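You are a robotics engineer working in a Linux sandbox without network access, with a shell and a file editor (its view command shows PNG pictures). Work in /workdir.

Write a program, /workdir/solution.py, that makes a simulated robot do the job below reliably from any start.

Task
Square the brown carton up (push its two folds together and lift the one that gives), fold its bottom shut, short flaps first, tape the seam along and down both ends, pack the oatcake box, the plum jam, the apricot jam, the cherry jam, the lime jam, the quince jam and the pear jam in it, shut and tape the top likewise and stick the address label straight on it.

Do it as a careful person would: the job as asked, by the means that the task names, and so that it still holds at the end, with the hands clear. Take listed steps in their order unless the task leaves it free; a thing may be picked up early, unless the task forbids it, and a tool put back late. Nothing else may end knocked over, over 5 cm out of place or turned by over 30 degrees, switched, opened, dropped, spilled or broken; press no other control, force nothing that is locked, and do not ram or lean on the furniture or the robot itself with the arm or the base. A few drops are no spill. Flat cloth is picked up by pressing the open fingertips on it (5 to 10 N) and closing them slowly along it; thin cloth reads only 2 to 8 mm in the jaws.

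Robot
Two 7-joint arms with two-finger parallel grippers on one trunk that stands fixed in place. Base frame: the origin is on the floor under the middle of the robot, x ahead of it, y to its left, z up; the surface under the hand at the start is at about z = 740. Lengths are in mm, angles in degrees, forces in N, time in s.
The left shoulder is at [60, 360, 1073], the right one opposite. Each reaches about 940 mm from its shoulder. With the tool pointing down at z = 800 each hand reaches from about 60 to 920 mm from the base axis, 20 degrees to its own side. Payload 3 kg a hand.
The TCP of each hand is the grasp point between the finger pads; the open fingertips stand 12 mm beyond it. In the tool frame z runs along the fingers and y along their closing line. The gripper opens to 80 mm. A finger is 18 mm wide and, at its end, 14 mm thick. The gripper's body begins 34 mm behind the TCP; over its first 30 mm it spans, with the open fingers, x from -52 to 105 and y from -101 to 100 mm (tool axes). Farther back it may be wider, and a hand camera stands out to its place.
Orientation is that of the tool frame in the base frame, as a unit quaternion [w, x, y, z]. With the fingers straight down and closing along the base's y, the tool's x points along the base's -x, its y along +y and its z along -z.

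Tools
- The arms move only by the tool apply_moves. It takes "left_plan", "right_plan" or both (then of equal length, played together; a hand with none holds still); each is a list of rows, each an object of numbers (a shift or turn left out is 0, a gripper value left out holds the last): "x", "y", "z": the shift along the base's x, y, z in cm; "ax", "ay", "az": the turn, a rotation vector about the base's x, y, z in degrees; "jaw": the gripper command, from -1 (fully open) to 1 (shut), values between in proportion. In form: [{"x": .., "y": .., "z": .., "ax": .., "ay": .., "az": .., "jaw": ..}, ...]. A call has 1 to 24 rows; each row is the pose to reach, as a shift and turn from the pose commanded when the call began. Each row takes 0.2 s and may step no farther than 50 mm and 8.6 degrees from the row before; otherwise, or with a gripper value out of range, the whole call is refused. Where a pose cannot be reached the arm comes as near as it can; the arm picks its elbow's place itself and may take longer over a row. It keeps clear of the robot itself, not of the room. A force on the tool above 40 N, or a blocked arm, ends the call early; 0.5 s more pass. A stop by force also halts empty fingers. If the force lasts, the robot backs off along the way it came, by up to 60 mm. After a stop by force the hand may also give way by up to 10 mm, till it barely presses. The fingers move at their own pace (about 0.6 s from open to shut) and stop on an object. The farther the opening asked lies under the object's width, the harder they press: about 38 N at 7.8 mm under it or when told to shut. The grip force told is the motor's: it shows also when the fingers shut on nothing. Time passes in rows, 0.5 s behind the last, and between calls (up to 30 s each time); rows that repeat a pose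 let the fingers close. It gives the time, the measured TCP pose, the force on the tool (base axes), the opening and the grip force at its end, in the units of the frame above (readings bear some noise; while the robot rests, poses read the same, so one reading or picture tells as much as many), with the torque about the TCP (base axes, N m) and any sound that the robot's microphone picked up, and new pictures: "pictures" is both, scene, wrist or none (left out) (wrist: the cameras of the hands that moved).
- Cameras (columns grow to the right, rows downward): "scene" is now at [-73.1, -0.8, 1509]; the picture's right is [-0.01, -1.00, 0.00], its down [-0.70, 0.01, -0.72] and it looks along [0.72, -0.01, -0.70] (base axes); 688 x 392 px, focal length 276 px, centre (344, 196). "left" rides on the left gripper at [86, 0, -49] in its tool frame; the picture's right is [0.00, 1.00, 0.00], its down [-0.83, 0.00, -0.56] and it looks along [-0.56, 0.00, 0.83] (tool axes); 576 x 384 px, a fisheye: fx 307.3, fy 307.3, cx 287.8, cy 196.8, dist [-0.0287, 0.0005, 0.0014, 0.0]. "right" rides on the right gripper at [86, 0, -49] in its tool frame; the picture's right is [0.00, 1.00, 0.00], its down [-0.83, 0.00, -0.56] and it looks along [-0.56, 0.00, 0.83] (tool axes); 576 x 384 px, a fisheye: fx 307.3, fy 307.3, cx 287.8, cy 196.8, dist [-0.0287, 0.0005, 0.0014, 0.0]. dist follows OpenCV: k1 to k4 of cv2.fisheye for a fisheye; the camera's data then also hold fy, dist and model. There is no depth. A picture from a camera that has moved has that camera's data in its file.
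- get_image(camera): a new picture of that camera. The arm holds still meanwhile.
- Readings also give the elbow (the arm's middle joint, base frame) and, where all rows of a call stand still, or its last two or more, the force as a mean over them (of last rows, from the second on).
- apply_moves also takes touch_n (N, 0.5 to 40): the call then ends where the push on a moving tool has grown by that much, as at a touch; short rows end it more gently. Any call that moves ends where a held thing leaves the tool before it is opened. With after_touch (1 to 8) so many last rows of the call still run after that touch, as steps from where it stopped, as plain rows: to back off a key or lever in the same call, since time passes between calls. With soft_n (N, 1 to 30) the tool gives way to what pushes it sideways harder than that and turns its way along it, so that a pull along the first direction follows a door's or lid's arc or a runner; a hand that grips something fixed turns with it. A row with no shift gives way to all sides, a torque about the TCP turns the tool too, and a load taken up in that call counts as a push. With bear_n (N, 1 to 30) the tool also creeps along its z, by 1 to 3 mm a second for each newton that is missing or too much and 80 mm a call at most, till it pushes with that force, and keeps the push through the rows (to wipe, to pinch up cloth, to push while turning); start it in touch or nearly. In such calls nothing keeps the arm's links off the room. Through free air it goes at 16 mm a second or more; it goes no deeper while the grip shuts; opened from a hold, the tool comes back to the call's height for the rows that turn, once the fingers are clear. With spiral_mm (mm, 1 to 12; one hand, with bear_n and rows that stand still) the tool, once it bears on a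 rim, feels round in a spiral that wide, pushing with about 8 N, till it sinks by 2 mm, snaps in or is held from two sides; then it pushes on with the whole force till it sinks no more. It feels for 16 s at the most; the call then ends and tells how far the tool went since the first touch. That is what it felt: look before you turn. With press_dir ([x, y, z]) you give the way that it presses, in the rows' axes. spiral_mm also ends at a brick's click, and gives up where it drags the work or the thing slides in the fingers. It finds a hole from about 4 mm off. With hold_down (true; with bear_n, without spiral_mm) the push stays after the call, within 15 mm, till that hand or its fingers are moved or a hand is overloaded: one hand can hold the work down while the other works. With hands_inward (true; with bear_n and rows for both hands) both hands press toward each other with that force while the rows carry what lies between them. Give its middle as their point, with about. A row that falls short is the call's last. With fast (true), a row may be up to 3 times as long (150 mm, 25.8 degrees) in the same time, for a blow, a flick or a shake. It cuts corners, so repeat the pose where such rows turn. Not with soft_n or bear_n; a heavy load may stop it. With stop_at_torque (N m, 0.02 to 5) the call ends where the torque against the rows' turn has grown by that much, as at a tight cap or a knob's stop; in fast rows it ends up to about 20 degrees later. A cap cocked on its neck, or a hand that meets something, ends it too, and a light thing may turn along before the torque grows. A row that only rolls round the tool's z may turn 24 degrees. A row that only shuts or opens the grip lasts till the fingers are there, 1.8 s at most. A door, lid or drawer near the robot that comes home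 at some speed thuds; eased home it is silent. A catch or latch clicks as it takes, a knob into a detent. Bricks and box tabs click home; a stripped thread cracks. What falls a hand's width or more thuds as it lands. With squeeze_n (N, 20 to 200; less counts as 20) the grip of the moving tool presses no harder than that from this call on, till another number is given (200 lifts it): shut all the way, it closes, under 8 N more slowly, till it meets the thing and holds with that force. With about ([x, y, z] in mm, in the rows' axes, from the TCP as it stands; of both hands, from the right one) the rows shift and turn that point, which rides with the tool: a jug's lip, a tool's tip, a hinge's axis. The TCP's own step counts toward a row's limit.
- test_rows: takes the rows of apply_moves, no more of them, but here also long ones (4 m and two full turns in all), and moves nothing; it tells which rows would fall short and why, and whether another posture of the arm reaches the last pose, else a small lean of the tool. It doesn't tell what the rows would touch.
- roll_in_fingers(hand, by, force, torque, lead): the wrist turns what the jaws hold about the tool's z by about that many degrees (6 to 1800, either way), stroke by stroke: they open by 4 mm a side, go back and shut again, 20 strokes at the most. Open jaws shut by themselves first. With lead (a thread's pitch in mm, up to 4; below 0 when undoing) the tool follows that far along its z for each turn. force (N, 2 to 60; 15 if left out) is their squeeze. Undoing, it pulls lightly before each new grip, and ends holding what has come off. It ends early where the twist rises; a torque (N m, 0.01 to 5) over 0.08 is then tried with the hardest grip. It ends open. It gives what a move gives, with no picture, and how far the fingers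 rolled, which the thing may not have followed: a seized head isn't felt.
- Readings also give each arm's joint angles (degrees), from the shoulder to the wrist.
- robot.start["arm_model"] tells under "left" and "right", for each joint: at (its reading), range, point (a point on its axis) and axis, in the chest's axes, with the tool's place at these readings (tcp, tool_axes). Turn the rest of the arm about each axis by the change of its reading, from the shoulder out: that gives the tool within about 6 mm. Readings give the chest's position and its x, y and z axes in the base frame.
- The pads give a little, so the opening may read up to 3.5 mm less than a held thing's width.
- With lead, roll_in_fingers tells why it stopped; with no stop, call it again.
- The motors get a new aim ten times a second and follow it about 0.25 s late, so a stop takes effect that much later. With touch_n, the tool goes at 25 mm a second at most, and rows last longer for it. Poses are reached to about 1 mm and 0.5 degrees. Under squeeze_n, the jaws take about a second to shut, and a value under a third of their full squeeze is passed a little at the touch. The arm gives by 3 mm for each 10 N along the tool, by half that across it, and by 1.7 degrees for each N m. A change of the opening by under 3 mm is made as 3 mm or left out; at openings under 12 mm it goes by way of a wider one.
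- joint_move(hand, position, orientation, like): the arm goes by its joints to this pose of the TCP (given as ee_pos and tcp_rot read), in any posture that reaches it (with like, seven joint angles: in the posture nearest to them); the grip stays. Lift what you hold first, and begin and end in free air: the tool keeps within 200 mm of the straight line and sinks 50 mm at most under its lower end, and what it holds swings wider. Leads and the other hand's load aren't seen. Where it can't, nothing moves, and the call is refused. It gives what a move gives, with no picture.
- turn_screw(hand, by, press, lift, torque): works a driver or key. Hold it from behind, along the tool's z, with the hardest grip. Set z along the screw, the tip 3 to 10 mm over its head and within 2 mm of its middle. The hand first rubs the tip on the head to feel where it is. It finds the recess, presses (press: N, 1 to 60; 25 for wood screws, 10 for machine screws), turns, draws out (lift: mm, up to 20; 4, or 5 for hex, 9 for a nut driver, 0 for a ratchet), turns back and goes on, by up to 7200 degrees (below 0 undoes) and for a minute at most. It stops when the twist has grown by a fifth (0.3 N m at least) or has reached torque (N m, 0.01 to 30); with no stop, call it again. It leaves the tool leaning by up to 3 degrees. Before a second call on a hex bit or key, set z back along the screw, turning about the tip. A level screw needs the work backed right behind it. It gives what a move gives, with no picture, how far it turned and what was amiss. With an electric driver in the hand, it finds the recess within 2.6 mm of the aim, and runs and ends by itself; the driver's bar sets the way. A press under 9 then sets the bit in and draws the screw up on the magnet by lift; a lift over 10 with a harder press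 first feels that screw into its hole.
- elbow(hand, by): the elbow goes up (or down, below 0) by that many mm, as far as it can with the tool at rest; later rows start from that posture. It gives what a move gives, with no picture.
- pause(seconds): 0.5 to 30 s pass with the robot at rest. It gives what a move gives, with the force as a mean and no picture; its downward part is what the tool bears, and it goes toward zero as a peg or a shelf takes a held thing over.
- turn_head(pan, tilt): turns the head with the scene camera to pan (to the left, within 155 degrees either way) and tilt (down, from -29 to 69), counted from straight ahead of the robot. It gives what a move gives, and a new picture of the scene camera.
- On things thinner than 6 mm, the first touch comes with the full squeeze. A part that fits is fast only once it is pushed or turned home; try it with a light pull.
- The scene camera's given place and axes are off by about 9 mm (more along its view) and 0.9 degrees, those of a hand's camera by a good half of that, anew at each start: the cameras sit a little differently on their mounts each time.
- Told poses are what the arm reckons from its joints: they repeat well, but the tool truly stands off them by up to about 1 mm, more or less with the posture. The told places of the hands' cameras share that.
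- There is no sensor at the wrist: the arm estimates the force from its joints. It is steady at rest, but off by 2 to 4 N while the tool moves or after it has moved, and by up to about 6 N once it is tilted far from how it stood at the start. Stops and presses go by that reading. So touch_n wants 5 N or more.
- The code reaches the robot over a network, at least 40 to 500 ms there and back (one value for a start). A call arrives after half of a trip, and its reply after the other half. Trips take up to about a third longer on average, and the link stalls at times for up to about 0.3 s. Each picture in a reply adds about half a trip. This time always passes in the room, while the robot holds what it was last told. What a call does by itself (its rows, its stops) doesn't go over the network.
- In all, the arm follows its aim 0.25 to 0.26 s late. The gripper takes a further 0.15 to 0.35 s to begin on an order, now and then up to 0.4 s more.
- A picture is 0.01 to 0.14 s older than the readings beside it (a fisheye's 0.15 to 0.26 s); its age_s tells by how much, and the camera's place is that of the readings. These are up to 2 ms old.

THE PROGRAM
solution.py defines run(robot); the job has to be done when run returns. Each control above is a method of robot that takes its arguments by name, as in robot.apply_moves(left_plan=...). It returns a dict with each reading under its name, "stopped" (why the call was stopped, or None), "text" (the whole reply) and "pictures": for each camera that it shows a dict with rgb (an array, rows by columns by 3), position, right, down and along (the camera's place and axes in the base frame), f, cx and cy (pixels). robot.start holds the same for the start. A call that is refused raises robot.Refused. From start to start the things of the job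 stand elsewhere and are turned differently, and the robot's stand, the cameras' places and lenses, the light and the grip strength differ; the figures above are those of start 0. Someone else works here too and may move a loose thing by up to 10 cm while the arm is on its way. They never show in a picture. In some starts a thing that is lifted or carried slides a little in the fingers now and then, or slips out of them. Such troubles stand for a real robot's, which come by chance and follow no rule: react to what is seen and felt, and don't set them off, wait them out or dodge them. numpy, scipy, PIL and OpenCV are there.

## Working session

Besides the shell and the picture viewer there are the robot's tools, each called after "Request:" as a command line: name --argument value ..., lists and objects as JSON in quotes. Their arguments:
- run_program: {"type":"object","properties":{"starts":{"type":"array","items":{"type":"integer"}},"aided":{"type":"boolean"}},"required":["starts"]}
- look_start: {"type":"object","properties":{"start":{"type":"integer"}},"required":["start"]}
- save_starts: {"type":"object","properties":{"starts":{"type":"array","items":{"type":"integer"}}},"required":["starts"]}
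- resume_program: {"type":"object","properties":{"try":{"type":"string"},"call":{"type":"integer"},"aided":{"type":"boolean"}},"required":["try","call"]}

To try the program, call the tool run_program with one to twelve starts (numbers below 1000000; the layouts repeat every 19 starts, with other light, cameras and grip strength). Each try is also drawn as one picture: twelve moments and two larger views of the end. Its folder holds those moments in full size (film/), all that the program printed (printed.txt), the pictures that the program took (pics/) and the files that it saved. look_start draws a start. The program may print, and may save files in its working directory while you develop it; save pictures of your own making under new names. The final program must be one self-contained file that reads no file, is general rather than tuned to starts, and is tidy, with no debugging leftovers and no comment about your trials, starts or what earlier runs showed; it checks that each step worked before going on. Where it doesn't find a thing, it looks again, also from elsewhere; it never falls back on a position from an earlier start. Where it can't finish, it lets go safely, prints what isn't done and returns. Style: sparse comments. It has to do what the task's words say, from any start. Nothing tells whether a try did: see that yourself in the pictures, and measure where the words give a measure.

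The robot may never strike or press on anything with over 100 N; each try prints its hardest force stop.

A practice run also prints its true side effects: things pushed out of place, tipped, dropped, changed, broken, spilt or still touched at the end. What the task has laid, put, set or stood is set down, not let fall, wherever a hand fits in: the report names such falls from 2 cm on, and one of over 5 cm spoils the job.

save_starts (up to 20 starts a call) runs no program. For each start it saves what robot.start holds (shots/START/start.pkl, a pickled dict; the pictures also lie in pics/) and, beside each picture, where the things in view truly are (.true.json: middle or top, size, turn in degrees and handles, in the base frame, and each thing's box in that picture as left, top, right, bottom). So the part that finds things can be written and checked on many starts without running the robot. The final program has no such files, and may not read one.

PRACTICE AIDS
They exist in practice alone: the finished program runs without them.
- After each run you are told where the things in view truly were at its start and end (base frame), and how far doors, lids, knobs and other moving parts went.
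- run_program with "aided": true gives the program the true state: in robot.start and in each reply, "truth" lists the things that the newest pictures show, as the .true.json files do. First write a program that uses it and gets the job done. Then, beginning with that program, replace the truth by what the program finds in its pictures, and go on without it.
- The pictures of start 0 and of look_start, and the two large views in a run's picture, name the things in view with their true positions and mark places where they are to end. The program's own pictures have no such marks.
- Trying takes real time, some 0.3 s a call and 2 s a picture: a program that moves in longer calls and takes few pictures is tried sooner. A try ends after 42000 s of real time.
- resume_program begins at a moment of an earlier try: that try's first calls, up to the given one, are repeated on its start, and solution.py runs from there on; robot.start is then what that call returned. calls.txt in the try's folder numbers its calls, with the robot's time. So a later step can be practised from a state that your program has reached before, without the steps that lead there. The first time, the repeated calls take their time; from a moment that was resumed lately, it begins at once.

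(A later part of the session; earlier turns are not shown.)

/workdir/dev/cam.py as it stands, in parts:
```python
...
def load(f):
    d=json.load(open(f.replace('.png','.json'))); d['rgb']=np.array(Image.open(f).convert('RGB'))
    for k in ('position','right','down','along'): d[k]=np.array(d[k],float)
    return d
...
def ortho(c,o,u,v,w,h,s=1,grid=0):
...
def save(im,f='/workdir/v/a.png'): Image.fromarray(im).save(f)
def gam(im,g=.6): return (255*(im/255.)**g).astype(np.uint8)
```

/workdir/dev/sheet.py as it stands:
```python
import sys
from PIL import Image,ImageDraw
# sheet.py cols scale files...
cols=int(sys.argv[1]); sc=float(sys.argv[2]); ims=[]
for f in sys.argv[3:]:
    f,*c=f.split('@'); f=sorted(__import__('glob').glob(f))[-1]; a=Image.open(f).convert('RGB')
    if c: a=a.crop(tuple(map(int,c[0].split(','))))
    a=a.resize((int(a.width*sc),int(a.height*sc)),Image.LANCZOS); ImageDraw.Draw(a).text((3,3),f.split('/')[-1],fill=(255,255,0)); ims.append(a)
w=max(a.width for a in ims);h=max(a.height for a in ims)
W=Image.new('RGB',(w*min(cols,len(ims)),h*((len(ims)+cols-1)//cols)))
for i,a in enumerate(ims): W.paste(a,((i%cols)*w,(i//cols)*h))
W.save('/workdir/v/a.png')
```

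View /workdir/v/a.png

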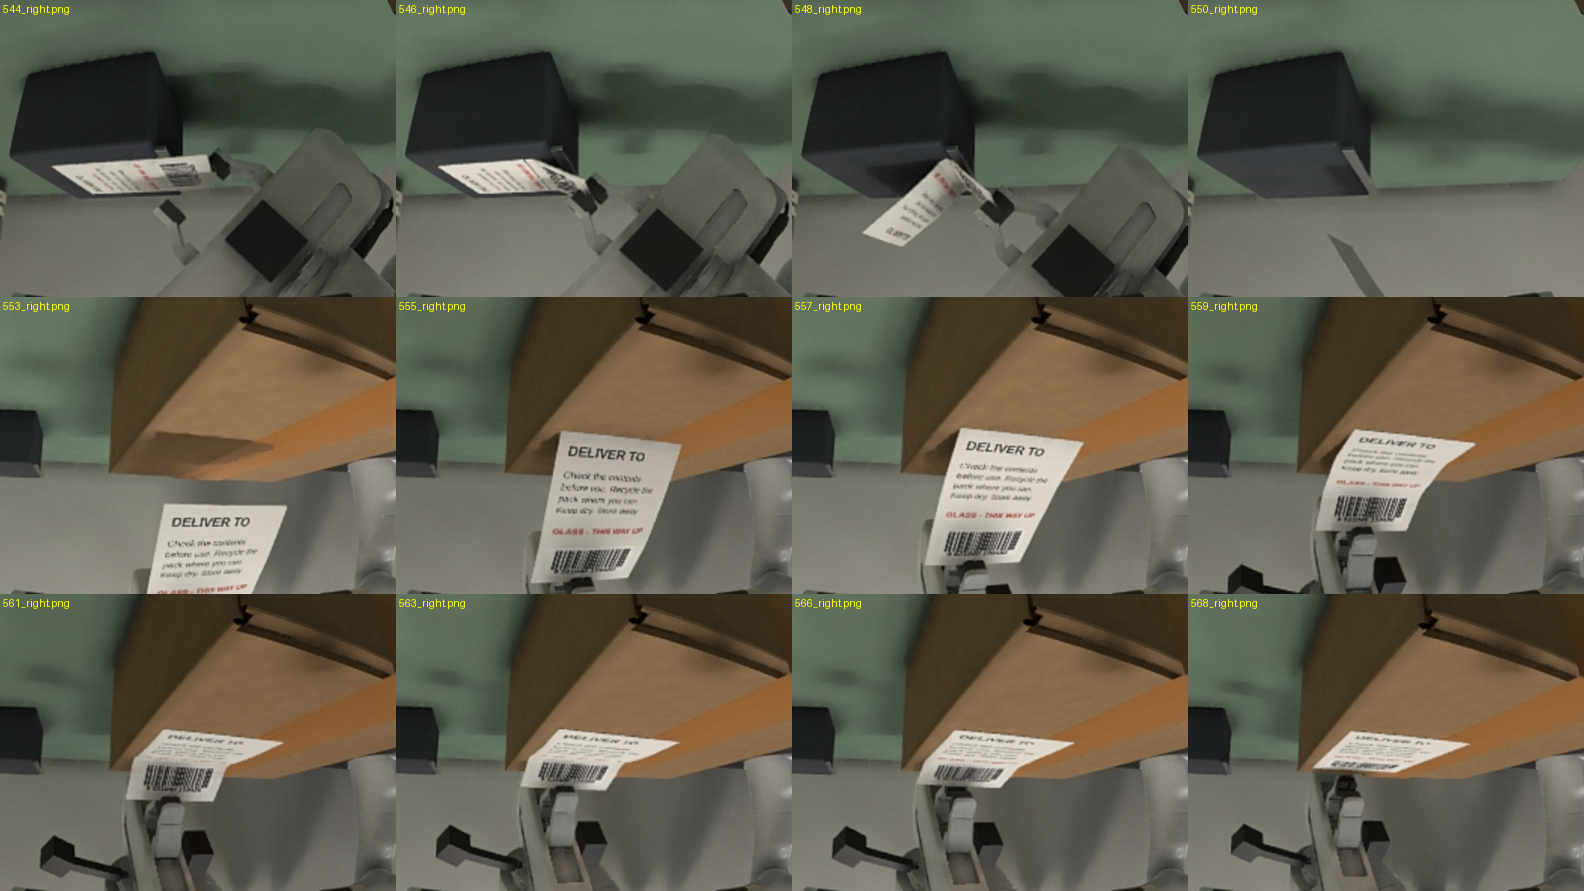

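```bash
cd /workdir; cat > dev/lay.py <<'E'
import json,glob,pickle,numpy as np
def truth(k):
    T={}
    for f in glob.glob(f'/workdir/shots/{k}/pics/*.true.json'):
        d=json.load(open(f))
        for v in d.values():
            if isinstance(v,list):
                for t in v:
                    if isinstance(t,dict): T[t['name']]=t
    return T
if __name__=='__main__':
  for k in range(19):
    T=truth(k); S=pickle.load(open(f'/workdir/shots/{k}/start.pkl','rb'))
    def f(n,z=False):
        t=T.get(n)
        if not t: return '-'
        c=t.get('centre') or t.get('top'); return '%d,%d'%(c[0],c[1])+('/%d'%t['yaw'] if 'yaw' in t and z else '')
    print(k,'in',f('brown carton inside',1),'lw',f('brown carton left wall'),'|',*[f(n+' jam') for n in ('plum','apricot','cherry','lime','quince','pear')],'oat',f('oatcake box',1),'lab',f('address label',1),'gun',f('blue tape gun',1),'post',f('carton leaflet',1),'gh',f('gherkin jar'),'z',T['plum jam']['foot_top_z'] if 'plum jam' in T else '')
  print(set(n for k in range(19) for n in truth(k)))
  for k in (0,1,5,9):
    S=pickle.load(open(f'/workdir/shots/{k}/start.pkl','rb')); print([S[x] for x in ('left_ee_pos','right_ee_pos','left_tcp_rot','chest position','head pan, tilt')],{c:{a:p[a] for a in ('f','cx','cy')} for c,p in S['pictures'].items()}, S['pictures']['left'].keys())
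E
python3 dev/lay.py
```

```text
0 in 675,70/-90 lw 720,105 | 765,368 563,234 625,432 599,-341 593,-466 690,-287 oat 719,250/57 lab 845,295/-90 gun 834,-371/10 post - gh - z [740.0, 804.0]
1 in 661,50/-90 lw 706,85 | 760,281 591,350 689,275 620,-370 569,-447 690,-287 oat 757,382/-108 lab 845,295/-90 gun - post - gh - z [740.0, 804.0]
2 in 675,70/-90 lw 720,105 | 598,283 742,327 753,247 595,-256 587,-429 690,-287 oat 702,441/43 lab 845,295/-90 gun - post - gh - z [740.0, 804.0]
3 in 644,77/-90 lw 688,112 | 791,431 599,344 680,261 598,-289 630,-397 684,-254 oat 792,325/31 lab 940,268/-81 gun - post - gh - z [740.0, 804.0]
4 in 675,120/-90 lw - | 640,406 551,382 608,544 584,-193 609,-327 786,-193 oat 757,282/-168 lab 825,400/-84 gun - post - gh - z [740.0, 804.0]
5 in 558,540/-50 lw 570,595 | 411,362 291,507 255,766 709,136 807,29 735,278 oat 323,628/107 lab 444,736/-50 gun - post - gh - z [740.0, 804.0]
6 in 675,70/-90 lw 720,105 | 603,416 761,245 673,249 611,-329 556,-448 690,-287 oat 779,420/-142 lab 845,295/-90 gun - post - gh - z [740.0, 804.0]
7 in 661,62/-92 lw 707,96 | 617,341 612,468 640,241 604,-287 634,-403 792,-257 oat 751,294/87 lab 892,294/-61 gun - post - gh - z [740.0, 804.0]
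8 in 675,170/-90 lw 720,205 | 703,516 584,451 720,356 598,-366 588,-277 690,-187 oat 715,450/-6 lab 845,395/-90 gun - post - gh - z [740.0, 804.0]
9 in 675,70/-90 lw 720,105 | 613,284 559,390 690,257 605,-287 577,-427 690,-287 oat 659,442/43 lab 845,295/-90 gun - post - gh - z [740.0, 804.0]
10 in 675,70/-90 lw 720,105 | 817,415 722,248 639,424 567,-307 597,-423 690,-287 oat 591,286/-71 lab 845,295/-90 gun - post - gh - z [740.0, 804.0]
11 in 665,195/-93 lw - | 776,540 664,530 787,362 650,-210 644,-322 732,-204 oat 666,417/-14 lab 931,382/-84 gun - post - gh - z [740.0, 804.0]
12 in 675,70/-90 lw 720,105 | 901,144 560,375 750,246 560,-296 558,-387 690,-287 oat 806,414/142 lab 845,295/-90 gun - post - gh - z [740.0, 804.0]
13 in 624,156/-67 lw 651,206 | 716,401 744,552 951,234 592,-159 584,-284 756,-166 oat 619,498/0 lab 877,376/-98 gun - post - gh - z [740.0, 804.0]
14 in 643,123/-92 lw - | 598,420 602,526 663,308 613,-225 582,-362 702,-201 oat 723,428/-12 lab 865,324/-95 gun 856,-295/4 post - gh - z [740.0, 804.0]
15 in 652,97/-78 lw 688,140 | 661,293 664,400 781,303 650,-226 674,-336 736,-227 oat 783,423/158 lab 941,284/-77 gun - post - gh - z [740.0, 804.0]
16 in 675,70/-90 lw 720,105 | 680,443 567,257 910,162 558,-276 556,-380 618,-466 oat 676,333/-54 lab 845,295/-90 gun - post - gh - z [740.0, 804.0]
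17 in 629,118/-85 lw 670,157 | 614,305 632,418 704,311 598,-223 613,-435 715,-196 oat 713,482/71 lab 908,235/-86 gun - post - gh - z [740.0, 804.0]
18 in 665,70/-82 lw 705,111 | 741,314 816,455 610,269 604,-282 587,-358 683,-286 oat 593,427/117 lab 849,312/-93 gun - post - gh - z [740.0, 804.0]
{'label feeder', 'brown carton back top flap', 'brown carton left bottom flap', 'brown carton inside', 'lime jam', 'address label', 'pear jam', 'brown carton back wall', 'cherry jam', 'quince jam', 'brown carton left wall', 'blue tape gun', 'oatcake box', 'brown carton front bottom flap', 'plum jam', 'brown carton front top flap', 'brown carton', 'apricot jam', 'brown carton right bottom flap', 'brown carton left top flap', 'brown carton back bottom flap'}
[[581.5, 282.4, 1106.8], [621.5, -239.2, 1051.8], [0.0, 0.0, 1.0, 0.0], [-0.1, -0.0, 1073.1], [-0.5, 44.3]] {'scene': {'f': 275.9, 'cx': 344.0, 'cy': 196.0}, 'right': {'f': 307.3, 'cx': 287.8, 'cy': 196.8}, 'left': {'f': 307.3, 'cx': 287.8, 'cy': 196.8}} dict_keys(['position', 'right', 'down', 'along', 'f', 'cx', 'cy', 'fy', 'dist', 'model', 'age_s', 'rgb'])
[[470.5, 211.9, 1050.4], [506.7, -209.7, 1081.3], [0.0, 0.0, 1.0, 0.0], [-0.1, -0.0, 1073.0], [-9.1, 47.5]] {'scene': {'f': 244.4, 'cx': 344.0, 'cy': 196.0}, 'right': {'f': 307.3, 'cx': 287.8, 'cy': 196.8}, 'left': {'f': 307.3, 'cx': 287.8, 'cy': 196.8}} dict_keys(['position', 'right', 'down', 'along', 'f', 'cx', 'cy', 'fy', 'dist', 'model', 'age_s', 'rgb'])
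[[355.7, 437.7, 1050.4], [405.8, 65.0, 1106.7], [0.0, 0.0, 1.0, 0.0], [0.1, 0.0, 1072.9], [32.6, 45.0]] {'scene': {'f': 321.9, 'cx': 344.0, 'cy': 196.0}, 'right': {'f': 307.3, 'cx': 287.8, 'cy': 196.8}, 'left': {'f': 307.3, 'cx': 287.8, 'cy': 196.8}} dict_keys(['position', 'right', 'down', 'along', 'f', 'cx', 'cy', 'fy', 'dist', 'model', 'age_s', 'rgb'])
[[579.9, 290.0, 1097.7], [590.8, -204.2, 1082.4], [0.0, -0.001, 1.0, 0.0], [-0.0, -0.1, 1073.1], [0.6, 42.5]] {'scene': {'f': 245.4, 'cx': 344.0, 'cy': 196.0}, 'right': {'f': 307.3, 'cx': 287.8, 'cy': 196.8}, 'left': {'f': 307.3, 'cx': 287.8, 'cy': 196.8}} dict_keys(['position', 'right', 'down', 'along', 'f', 'cx', 'cy', 'fy', 'dist', 'model', 'age_s', 'rgb'])
```

```bash
cd /workdir; python3 dev/sheet.py 4 1.0 $(for k in 0 1 2 3 4 5 6 7 8 9 10 11 12 13 14 15 16 17 18; do echo "shots/$k/pics/000_scene.png@130,60,560,330"; done)
```

```text
(no output)
```

View /workdir/v/a.png

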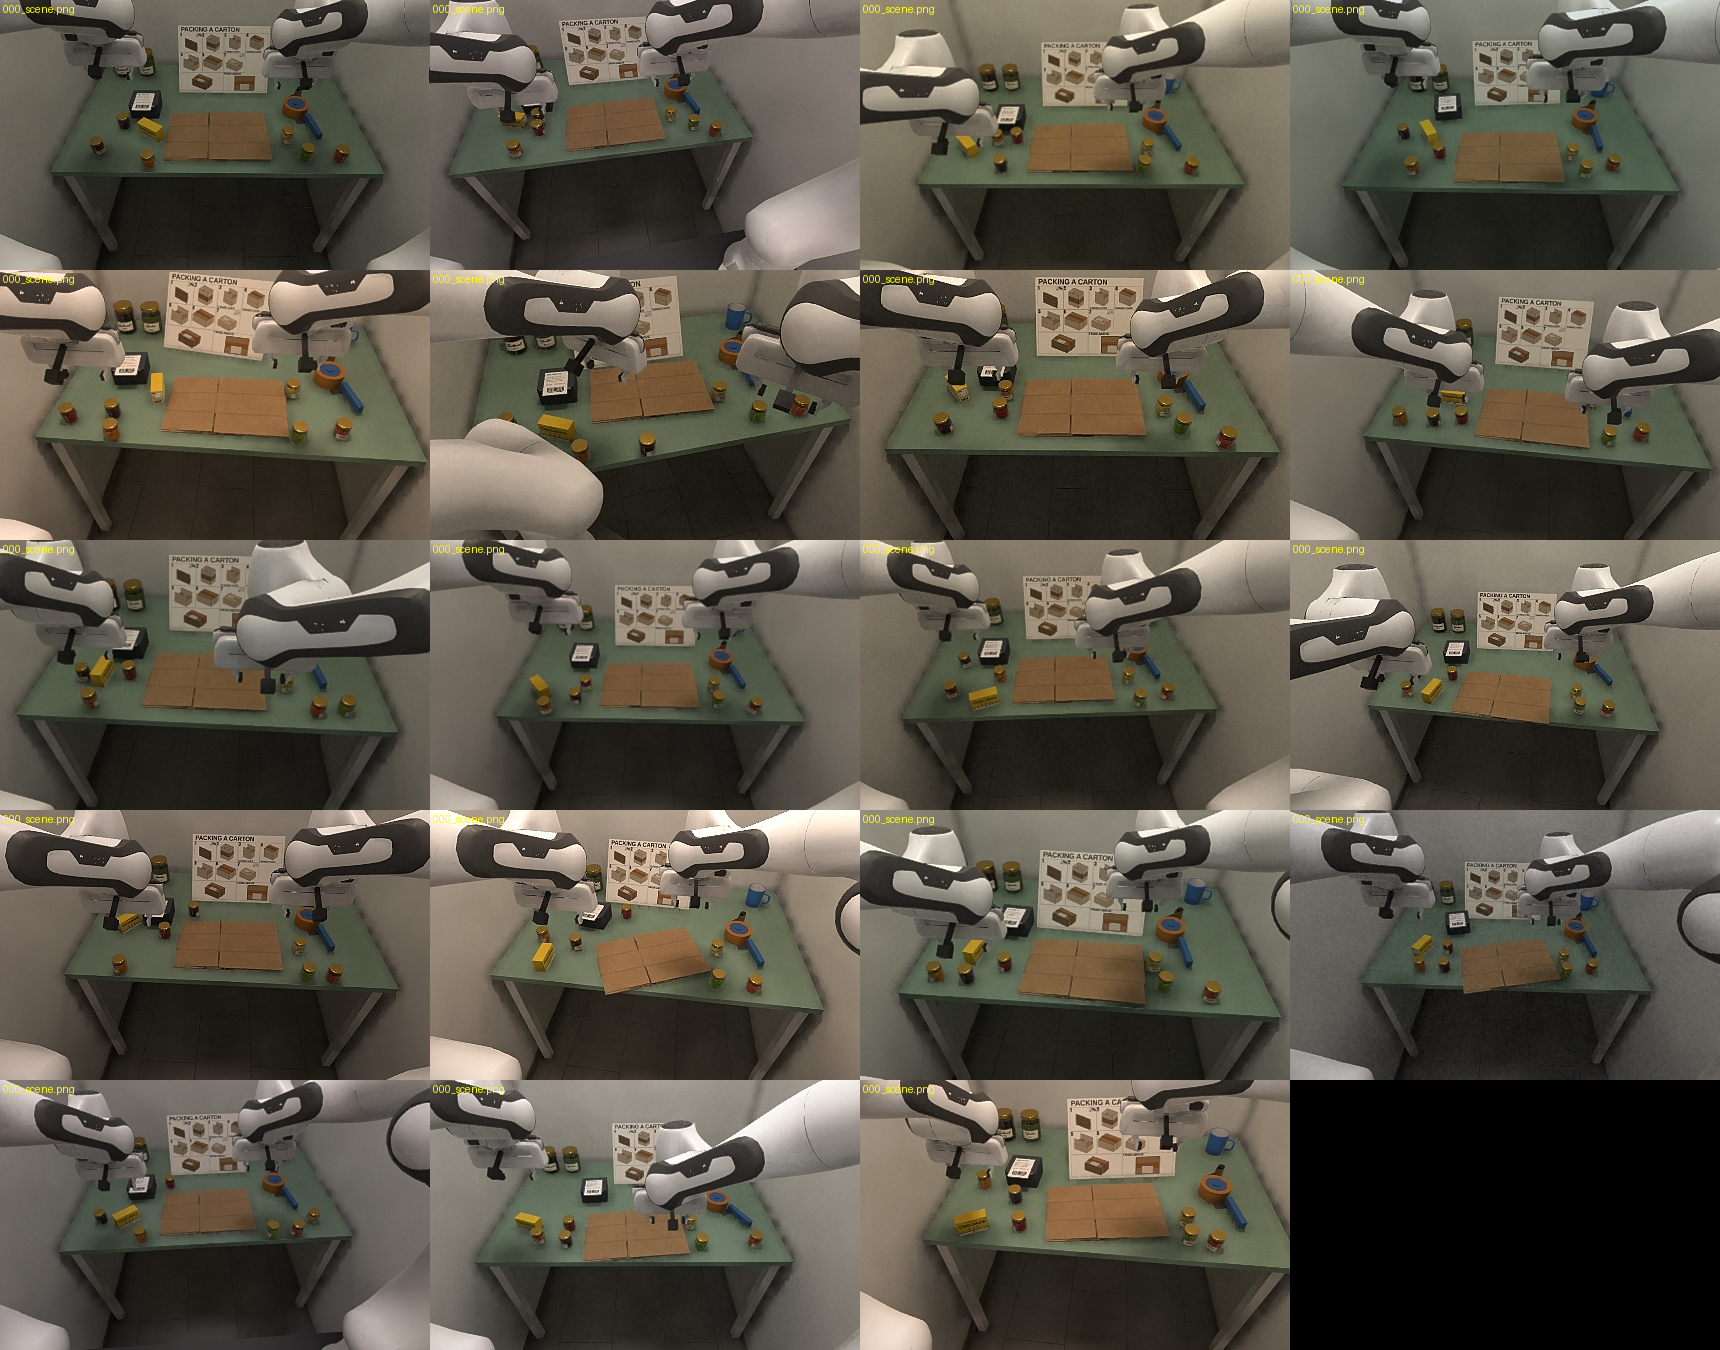

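```bash
cd /workdir/dev; cat > t1.py <<'E'
from cam import *
ims=[]
for k in (0,11,13,5):
    c=load(f'/workdir/shots/{k}/pics/000_scene.png')
    a=gam(ortho(c,(1400,900,0),(0,-1,0),(-1,0,0),1800,1400,.42,100),.5)
    b=gam(ortho(c,(1400,900,740),(0,-1,0),(-1,0,0),1800,1400,.42,100),.7)
    ims.append(np.hstack([a,b]))
save(np.vstack(ims[:3]))
E
python3 t1.py
```

```text
(no output)
```

View /workdir/v/a.png

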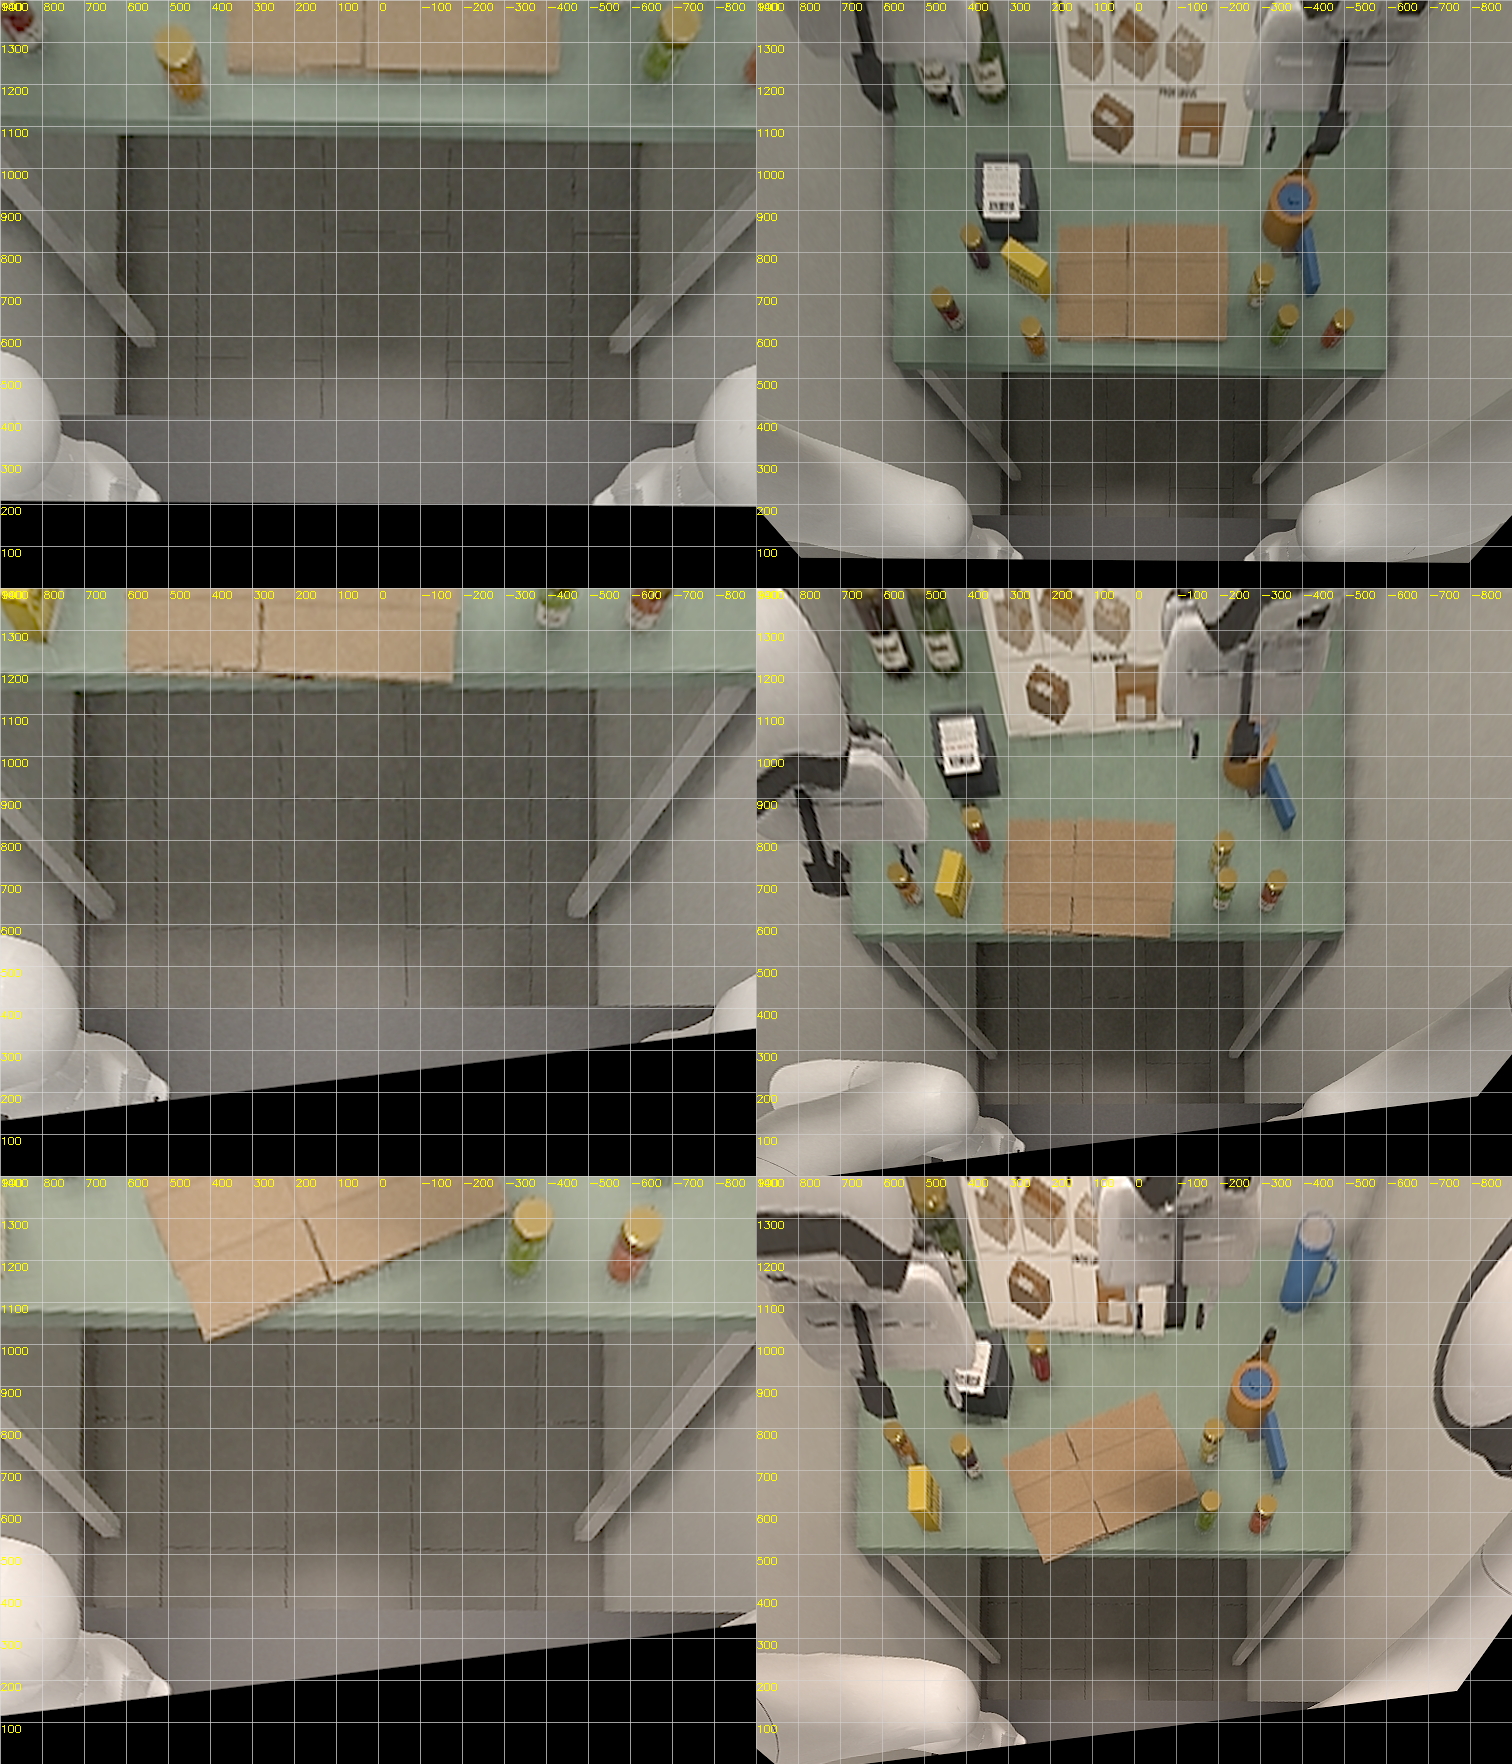

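```bash
cd /workdir/dev; cat > t1.py <<'E'
from cam import *
for k in range(19):
    c=load(f'/workdir/shots/{k}/pics/000_scene.png')
    b=ortho(c,(1400,1100,740),(0,-1,0),(-1,0,0),2000,1400,.5).astype(float)+2
    b=cv2.GaussianBlur(b,(0,0),2)
    g=np.log(b[...,1])-.5*np.log(b[...,0])-.5*np.log(b[...,2])
    m=(g>.6*np.percentile(g,93)+.4*np.median(g[b.sum(2)>60]))
    m=cv2.morphologyEx(m.astype(np.uint8),cv2.MORPH_OPEN,np.ones((7,7)))
    n,l,st,_=cv2.connectedComponentsWithStats(m); keep=np.isin(l,[i for i in range(1,n) if st[i,4]>4000])
    P=np.argwhere(keep); P=np.c_[1400-P[:,0]*2,1100-P[:,1]*2].astype(np.float32)
    r=cv2.minAreaRect(P); B=cv2.boxPoints(r); a=(r[2]+45)%90-45; B=B[np.argsort(B[:,0])][:2] if k!=5 else B
    print(k,'yaw %.1f'%a,B.round().astype(int).tolist())
E
python3 t1.py
```

```text
0 yaw -0.8 [[494, -603], [510, 589]]
1 yaw 0.6 [[503, 632], [515, -579]]
2 yaw 0.0 [[482, -606], [482, 586]]
3 yaw 0.4 [[500, 596], [508, -599]]
4 yaw -1.1 [[490, -585], [514, 626]]
5 yaw -44.3 [[1, 680], [860, -157], [1397, 393], [538, 1231]]
6 yaw -0.2 [[503, -618], [506, 603]]
7 yaw -0.4 [[464, -596], [472, 582]]
8 yaw -1.2 [[500, -514], [524, 682]]
9 yaw -0.2 [[495, -615], [499, 596]]
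10 yaw 0.6 [[503, 620], [516, -579]]
11 yaw 0.0 [[542, -500], [542, 676]]
12 yaw -0.4 [[519, -606], [528, 605]]
13 yaw -0.8 [[476, -515], [492, 662]]
14 yaw -0.8 [[468, -565], [484, 614]]
15 yaw 0.0 [[542, -570], [542, 628]]
16 yaw 0.0 [[498, -624], [498, 576]]
17 yaw 1.0 [[481, 652], [501, -561]]
18 yaw -0.7 [[508, -622], [523, 585]]
```

Request:
save_starts --starts '[19,24,30,43,1005,20013]'

```text
shots/19: start.pkl, pics/000_scene.true.json, pics/000_right.true.json, pics/000_left.true.json
shots/24: start.pkl, pics/000_scene.true.json, pics/000_right.true.json, pics/000_left.true.json
shots/30: start.pkl, pics/000_scene.true.json, pics/000_right.true.json, pics/000_left.true.json
shots/43: start.pkl, pics/000_scene.true.json, pics/000_right.true.json, pics/000_left.true.json
shots/1005: start.pkl, pics/000_scene.true.json, pics/000_right.true.json, pics/000_left.true.json
shots/20013: start.pkl, pics/000_scene.true.json, pics/000_right.true.json, pics/000_left.true.json
```

```bash
cd /workdir/dev; sed -i 's/for k in range(19):\n    T=truth//' lay.py; python3 - <<'E'
from lay import *
for k in (0,19,5,24,43,11,30,17,1005,6,20013):
    T=truth(k); S=pickle.load(open(f'/workdir/shots/{k}/start.pkl','rb'))
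    def f(n,z=False):
        t=T.get(n)
        if not t: return '-'
        c=t.get('centre') or t.get('top'); return '%d,%d'%(c[0],c[1])+('/%d'%t['yaw'] if 'yaw' in t and z else '')
    print(k,k%19,'in',f('brown carton inside',1),'|',*[f(n+' jam') for n in ('plum','apricot','cherry','lime','quince','pear')],'oat',f('oatcake box',1),'lab',f('address label',1),'gun',f('blue tape gun',1),S['left_ee_pos'],S['right_ee_pos'])
E
```

```text
0 0 in 675,70/-90 | 765,368 563,234 625,432 599,-341 593,-466 690,-287 oat 719,250/57 lab 845,295/-90 gun 834,-371/10 [581.5, 282.4, 1106.8] [621.5, -239.2, 1051.8]
19 0 in 675,70/-90 | 765,368 563,234 625,432 599,-341 593,-466 690,-287 oat 719,250/57 lab 845,295/-90 gun - [472.8, 252.6, 1078.8] [509.7, -209.9, 1047.2]
5 5 in 558,540/-50 | 411,362 291,507 255,766 709,136 807,29 735,278 oat 323,628/107 lab 444,736/-50 gun - [355.7, 437.7, 1050.4] [405.8, 65.0, 1106.7]
24 5 in 558,540/-50 | 411,362 291,507 255,766 709,136 807,29 735,278 oat 323,628/107 lab 444,736/-50 gun - [399.7, 539.9, 1036.6] [663.9, 25.6, 1005.7]
43 5 in 558,540/-50 | 411,362 291,507 255,766 709,136 807,29 735,278 oat 323,628/107 lab 444,736/-50 gun - [312.0, 458.0, 1094.0] [512.3, 26.9, 1015.6]
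11 11 in 665,195/-93 | 776,540 664,530 787,362 650,-210 644,-322 732,-204 oat 666,417/-14 lab 931,382/-84 gun - [376.8, 353.3, 1097.2] [595.0, -132.1, 1052.4]
30 11 in 665,195/-93 | 776,540 664,530 787,362 650,-210 644,-322 732,-204 oat 666,417/-14 lab 931,382/-84 gun - [471.2, 327.1, 1001.7] [481.2, -62.4, 1022.0]
17 17 in 629,118/-85 | 614,305 632,418 704,311 598,-223 613,-435 715,-196 oat 713,482/71 lab 908,235/-86 gun - [572.5, 375.5, 1090.8] [480.1, -70.6, 1000.5]
1005 17 in 629,118/-85 | 614,305 632,418 704,311 598,-223 613,-435 715,-196 oat 713,482/71 lab 908,235/-86 gun - [543.9, 384.2, 1019.0] [480.3, -70.2, 1029.8]
6 6 in 675,70/-90 | 603,416 761,245 673,249 611,-329 556,-448 690,-287 oat 779,420/-142 lab 845,295/-90 gun - [495.1, 230.9, 1056.2] [548.5, -190.9, 1005.3]
20013 6 in 675,70/-90 | 603,416 761,245 673,249 611,-329 556,-448 690,-287 oat 779,420/-142 lab 845,295/-90 gun - [579.0, 358.9, 1062.4] [503.8, -112.9, 1052.9]
```

```bash
cd /workdir; for r in 008 009 010 011 012 013 014; do echo "== $r"; awk '/^def run|^def arc|^def sq|^def pose|^def side|^def L_|^def R2/{f=1} f' runs/${r}_start0/solution.py | awk '/^def run/{g=1} g' | head -40; done 2>/dev/null | cut -c1-220 | head -120; ls -d runs/0[01]*
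```

```text
== 008
def run(robot):
    b=Bot(robot)
    for tl,tr in [(0,0),(10,10),(10,-10)]:
        print('tilts',tl,tr)
        Rl=Rx(-tl)@Rz(-90)@DOWN; Rr=Rx(tr)@Rz(90)@DOWN
        ol=Rl@A(-9,0,12); orr=Rr@A(-9,0,12)
        def go(yl,zl,yr,zr,**k): b.go2(A(705,yl,zl)-ol,Rl,A(705,yr,zr)-orr,Rr,**k)
        go(200,800,-230,800,jaw={L:.3,R_:.3})
        go(200,744,-230,744); go(190,742+(tl>0)*0,-220,744+(tr<0)*2)
        for k in (4,8,12,14):
            go(190-k,742,-220+k,744+(tr<0)*2,step=2); st(b,k)
        for z in (3,6,10,20):
            go(190-14,742,-220+14,744+z,step=2); st(b,('z',z))
        go(190-14,742,-220+14,744,step=4)
        for z in (3,10,20):
            go(190-14,742+z,-220+14,744,step=2); st(b,('zl',z))
        go(190-14,742,-220+14,744,step=4)
        go(200,744,-230,744);st(b,'end'); go(200,800,-230,800)
== 009
def run(robot):
    b=Bot(robot)
    def go(yl,zl,tl,yr,zr,tr,**k):
        Rl=Rx(-tl)@Rz(-90)@DOWN; Rr=Rx(tr)@Rz(90)@DOWN
        ol=Rl@A(-9,0,12); orr=Rr@A(-9,0,12)
        b.go2(A(715,yl,zl)-ol,Rl,A(715,yr,zr)-orr,Rr,**k)
    go(200,800,10,-230,800,10,jaw={L:-.2,R_:-.2})
    go(200,745,10,-230,745,10); go(191,744,10,-221,744,10)
    go(176,744,10,-206,744,10,step=4); st(b,0)
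    for th,p in ((5,14),(8,14),(12,12),(16,9),(22,7),(30,6),(40,5),(50,4),(60,4),(70,4),(80,4),(85,4)):
        Ay=190-110*(1-cs(th)); Cy=Ay-240-170*cs(th); Cz=744+170*sn(th)
        tl=float(np.interp(th,[50,80],[10,33]))
        go(Ay+3*sn(th)-p,741+18*sn(tl),tl,Cy-4*sn(th)+p,Cz-6-4*sn(th),float(np.interp(th,[10,40],[10,0])),step=4); st(b,th)
    b.pic(R_)
    b.by(R_,(0,-60,0),step=10); st(b,'rel')
    b.by(R_,(0,-60,0),step=10); st(b,'rel'); robot.pause(seconds=10); b.tr()
== 010
def run(robot):
    b=Bot(robot)
    By=-152
    def go(y,z,t,px=-9,**k):
        R=Rx(t)@Rz(90)@DOWN; b.go(R_,A(715,y,z)-R@A(px,0,12),R,**k)
    go(By-7,906,35,step=3,astep=4); st(b,'tilt')
    go(By-5,915,35,step=3); st(b,'up')
    go(By-4,916,35,0,step=3); st(b,'face')
    go(By-3,912,30,0,step=3); st(b,'press')
    b.by(L,(0,30,30)); b.by(L,(-50,100,250)); st(b,'left away')
    for th in (100,110,120,130,140):
        go(By-170*cs(th)-3,744+170*sn(th)-2,float(np.interp(th,[90,140],[30,15])),0,step=6); st(b,th)
    for th in (130,120,110,100):
        go(By-170*cs(th)-3-8,744+170*sn(th)+8,20,0,step=6); st(b,th)
    b.by(R_,(0,-60,60)); st(b,'rel'); robot.pause(seconds=20); st(b,'later'); b.tr()
== 011
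def run(robot):
    b=Bot(robot)
    def lp(y,t): R=Rx(-t)@Rz(-90)@DOWN; return A(715,y,741+18*sn(t))-R@A(-9,0,12),R
    def rp(y,z,t,s): R=Rx(t)@Rz(90)@DOWN; return A(715,y,z)-R@A(-9.5,0,12-s),R
    for th,t,s in ((50,-8,8),(60,-16,10),(70,-24,12),(80,-32,14),(88,-40,16)):
        Ay=190-110*(1-cs(th)); By=Ay-240
        b.go2(*lp(Ay+3*sn(th)-2,float(np.interp(th,[50,80],[10,33]))),*rp(By-170*cs(th)-4*sn(th)+2,744+170*sn(th)-1,t,s),step=5,astep=4); st(b,th)
    for s in (20,24,28,32):
        b.go(R_,*rp(By-170*cs(th)-2,913,-40,16)); b.by(R_,(0,0,-(s-16)*.8)); st(b,('s',s))
    b.by(L,(0,30,30)); b.by(L,(-50,150,250)); st(b,'left away')
    p0=b.cmd[R_][0]-A(0,-170*cs(88),170*sn(88)); print(b.q(R_))
    for th in (100,110,120,130,140):
        b.go(R_,p0+A(0,-170*cs(th),170*sn(th)+3),step=6); st(b,th)
    for th in (130,120,110,100):
        b.go(R_,p0+A(0,-170*cs(th)-6,170*sn(th)+14),step=6); st(b,th)
    b.by(R_,(0,-60,60)); st(b,'rel'); robot.pause(seconds=20); st(b,'later'); b.tr()
== 012
def run(robot):
    b=Bot(robot); st(b,'start')
    b.by(R_,(0,0,-4))
    b.by(L,(0,30,10)); st(b,'left off'); b.by(L,(-100,120,100)); st(b,'left away')
    p0=b.meas(R_)[0]-A(0,-170*cs(90),170*sn(90))
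    for th in (100,110,120,130,140,150):
        b.go(R_,p0+A(0,-170*cs(th),170*sn(th)-3),step=6); st(b,th)
    for th in (140,130,120,110,100):
        b.go(R_,p0+A(0,-170*cs(th)-6,170*sn(th)+10),step=6); st(b,th)
    b.by(R_,(0,-60,60)); st(b,'rel'); robot.pause(seconds=20); st(b,'later'); b.tr()
== 013
def run(robot):
    b=Bot(robot)
    b.go2((620,250,1030),DOWN,(620,-280,1030),DOWN)
    b.go2((620,250,1030),Rz(60)@DOWN,(620,-280,1030),Rz(-60)@DOWN)
    turn(b,A(716,-27,828.5),A(660,-15,876),(-10,25))
    b.tr()
== 014
def run(robot):
    b=Bot(robot); b.tr('C')
    c=A(716,-27,828.5); g=lambda c,a,half:grips(c,a,(-10,25),half)
    b.go2(*g(c,0,126),step=5)
    for half in (120,117,114):
        b.go2(*g(c,0,half),step=3); b.show(half)
        for dz in (20,50):
            b.go2(*g(c+A(0,0,dz),0,half),step=10,hold=3); b.show(dz); b.pic('scene'); print([(t['centre'],t.get('axis')) for t in b.truth if 'back wall' in t['name']])
        b.go2(*g(c+A(0,0,2),0,half),step=5); b.go2(*g(c,0,128),step=5)
runs/002_start0
runs/003_start0
runs/004_start0
runs/005_start0
runs/006_start0
runs/007_start0
runs/008_start0
runs/009_start0
runs/010_start0
runs/011_start0
runs/012_start0
runs/013_start0
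runs/014_start0
runs/015_start0
runs/016_start0
runs/017_start0
runs/018_start0
runs/019_start0
```

```bash
cd /workdir; tail -45 runs/012_start0/solution.py | head -22 | cut -c1-220; cat runs/012_start0/printed.txt | cut -c1-200 | tail -40; for r in 057 058 059 063; do stat -c '%n %y' runs/${r}_start0/solution.py runs/${r}_start0/film.png; done; head -5 runs/063_start0/calls.txt; tail -3 runs/063_start0/calls.txt
```

```text
                elif norm(e)>4+.7*norm(s.force(h)) or a>2+2*norm(s.last[h+'_wrist_torque']): print('  off',h,e,round(a,1),s.q(h)); s.sync([h])
            i+=m
        return True
    def go(s,h,p,R=None,jaw=None,**kw):
        return s.path({h:[(np.array(p,float),s.cmd[h][1] if R is None else R)]},jaw={} if jaw is None else {h:jaw},**kw)
    def by(s,h,d,**kw): return s.go(h,s.cmd[h][0]+A(*d),**kw)
    def go2(s,pl,Rl,pr,Rr,**kw):
        return s.path({'left':[(np.array(pl,float),Rl)],'right':[(np.array(pr,float),Rr)]},**kw)
    def jm(s,h,p,R,like=None):
        s.last=s.r.joint_move(hand=h,position=[float(v) for v in p],orientation=R2q(R),**({} if like is None else {'like':[float(v) for v in like]})); s.sync([h])
    def jaw(s,h,j,n=1,**kw):
        s.last=s.r.apply_moves(**{k+'_plan':[{'jaw':j}]*n for k in ([h] if isinstance(h,str) else h)},**kw)
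    def pic(s,c):
        r=s.r.get_image(camera=c); s.truth=r.get('truth'); return r['pictures'][c]
    def show(s,tag=''):
        L=s.last
        print(tag,'t',L['time_s'],*[f"| {h[0]} {A(*L[h+'_ee_pos'])} F{A(*L[h+'_contact_force'])} w{L[h+'_gripper_width']}" for h in HANDS])
    def tr(s,*keys,cam='scene'):
        s.pic(cam); out=[]
        for t in s.truth or []:
            n=t['name'].replace('brown carton','C')
            if any(k in n for k in keys) or not keys and n[0]=='C':
start [-172.8  919.3] [-6.  12.8] [91.5] [('l', [78.0, 923.0]), ('r', [-160.0, 743.0]), ('b', [-162.0, 913.0])]
  off left [-1.3 -4.6  1. ] 0.6 [-15.5  57.2  35.   95.7   8.8  29.8 -93.1]
left off [-171.2  915.6] [-3.2 13.8] [90.2] [('l', [84.0, 914.0]), ('r', [-157.0, 743.0]), ('b', [-156.0, 913.0])]
left away [-170.6  915.4] [-2.5 13.9] [90.0] [('r', [-157.0, 743.0]), ('b', [-156.0, 913.0])]
100 [-136.4  912.5] [-1.5 18.8] [101.7] [('r', [-157.0, 743.0]), ('b', [-122.0, 910.0]), ('l', [118.0, 910.0])]
110 [-106.4  904. ] [ 2.2 15.3] [112.2] [('r', [-157.0, 743.0]), ('b', [-92.0, 901.0]), ('l', [148.0, 901.0])]
120 [-83.8 883.2] [-1.8  4. ] [127.0] [('r', [-172.0, 743.0]), ('b', [-70.0, 879.0]), ('l', [170.0, 879.0])]
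130 [-59.9 866.5] [-3.2  3.7] [135.0] [('r', [-163.0, 743.0]), ('b', [-43.0, 864.0]), ('l', [197.0, 864.0])]
140 [-39.4 863.4] [-13.5  36.1] [135.0] [('r', [-140.0, 743.0]), ('b', [-19.0, 864.0]), ('l', [221.0, 864.0])]
  note: stopped in row 2 (right hand): the force on the tool passed its limit at 47 N (the readings are from after the stop); the commanded pose is now the measured one
150 [-37.  864.1] [-1.6  7.1] [135.0] [('r', [-137.0, 743.0]), ('b', [-16.0, 864.0]), ('l', [224.0, 864.0])]
140 [-46.5 864. ] [1. 5.] [135.0] [('r', [-146.0, 743.0]), ('b', [-26.0, 864.0]), ('l', [214.0, 864.0])]
130 [-68.2 883.7] [-1.4  1.2] [125.1] [('r', [-148.0, 743.0]), ('b', [-50.0, 883.0]), ('l', [190.0, 883.0])]
120 [-93.2 900.3] [-1.4  0.7] [114.3] [('r', [-148.0, 743.0]), ('b', [-77.0, 898.0]), ('l', [163.0, 899.0])]
110 [-120.2  912.5] [-1.3  0.9] [103.8] [('r', [-148.0, 743.0]), ('b', [-107.0, 909.0]), ('l', [133.0, 909.0])]
100 [-148.7  920.2] [-1.3  0. ] [93.1] [('r', [-148.0, 743.0]), ('b', [-138.0, 913.0]), ('l', [102.0, 913.0])]
rel [-208.1  980.3] [-2.  0.] [90.4] [('r', [-148.0, 743.0]), ('l', [94.0, 914.0]), ('b', [-146.0, 913.0])]
later [-208.1  980.3] [-2.  0.] [90.4] [('r', [-148.0, 743.0]), ('l', [94.0, 914.0]), ('b', [-146.0, 913.0])]
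   T: C [716, -28, 742] y-90 t0 kbf=0.1 ktf=0.1 kw=89.6 lbf=0.0 lw=90.4 rbf=-0.1 rtf=-0.1 rw=90.4
runs/057_start0/solution.py 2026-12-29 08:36:31.934806079 +0000
runs/057_start0/film.png 1970-01-01 00:00:00.000000000 +0000
runs/058_start0/solution.py 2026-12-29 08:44:00.291068038 +0000
runs/058_start0/film.png 1970-01-01 00:00:00.000000000 +0000
runs/059_start0/solution.py 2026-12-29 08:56:16.468918533 +0000
runs/059_start0/film.png 1970-01-01 00:00:00.000000000 +0000
runs/063_start0/solution.py 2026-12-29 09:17:02.061508309 +0000
runs/063_start0/film.png 1970-01-01 00:00:00.000000000 +0000
1 2.5 s apply_moves
2 4.0 s apply_moves
3 7.0 s apply_moves
4 8.7 s apply_moves
5 10.6 s apply_moves
484 866.7 s get_image
485 868.5 s apply_moves
486 868.6 s get_image
```

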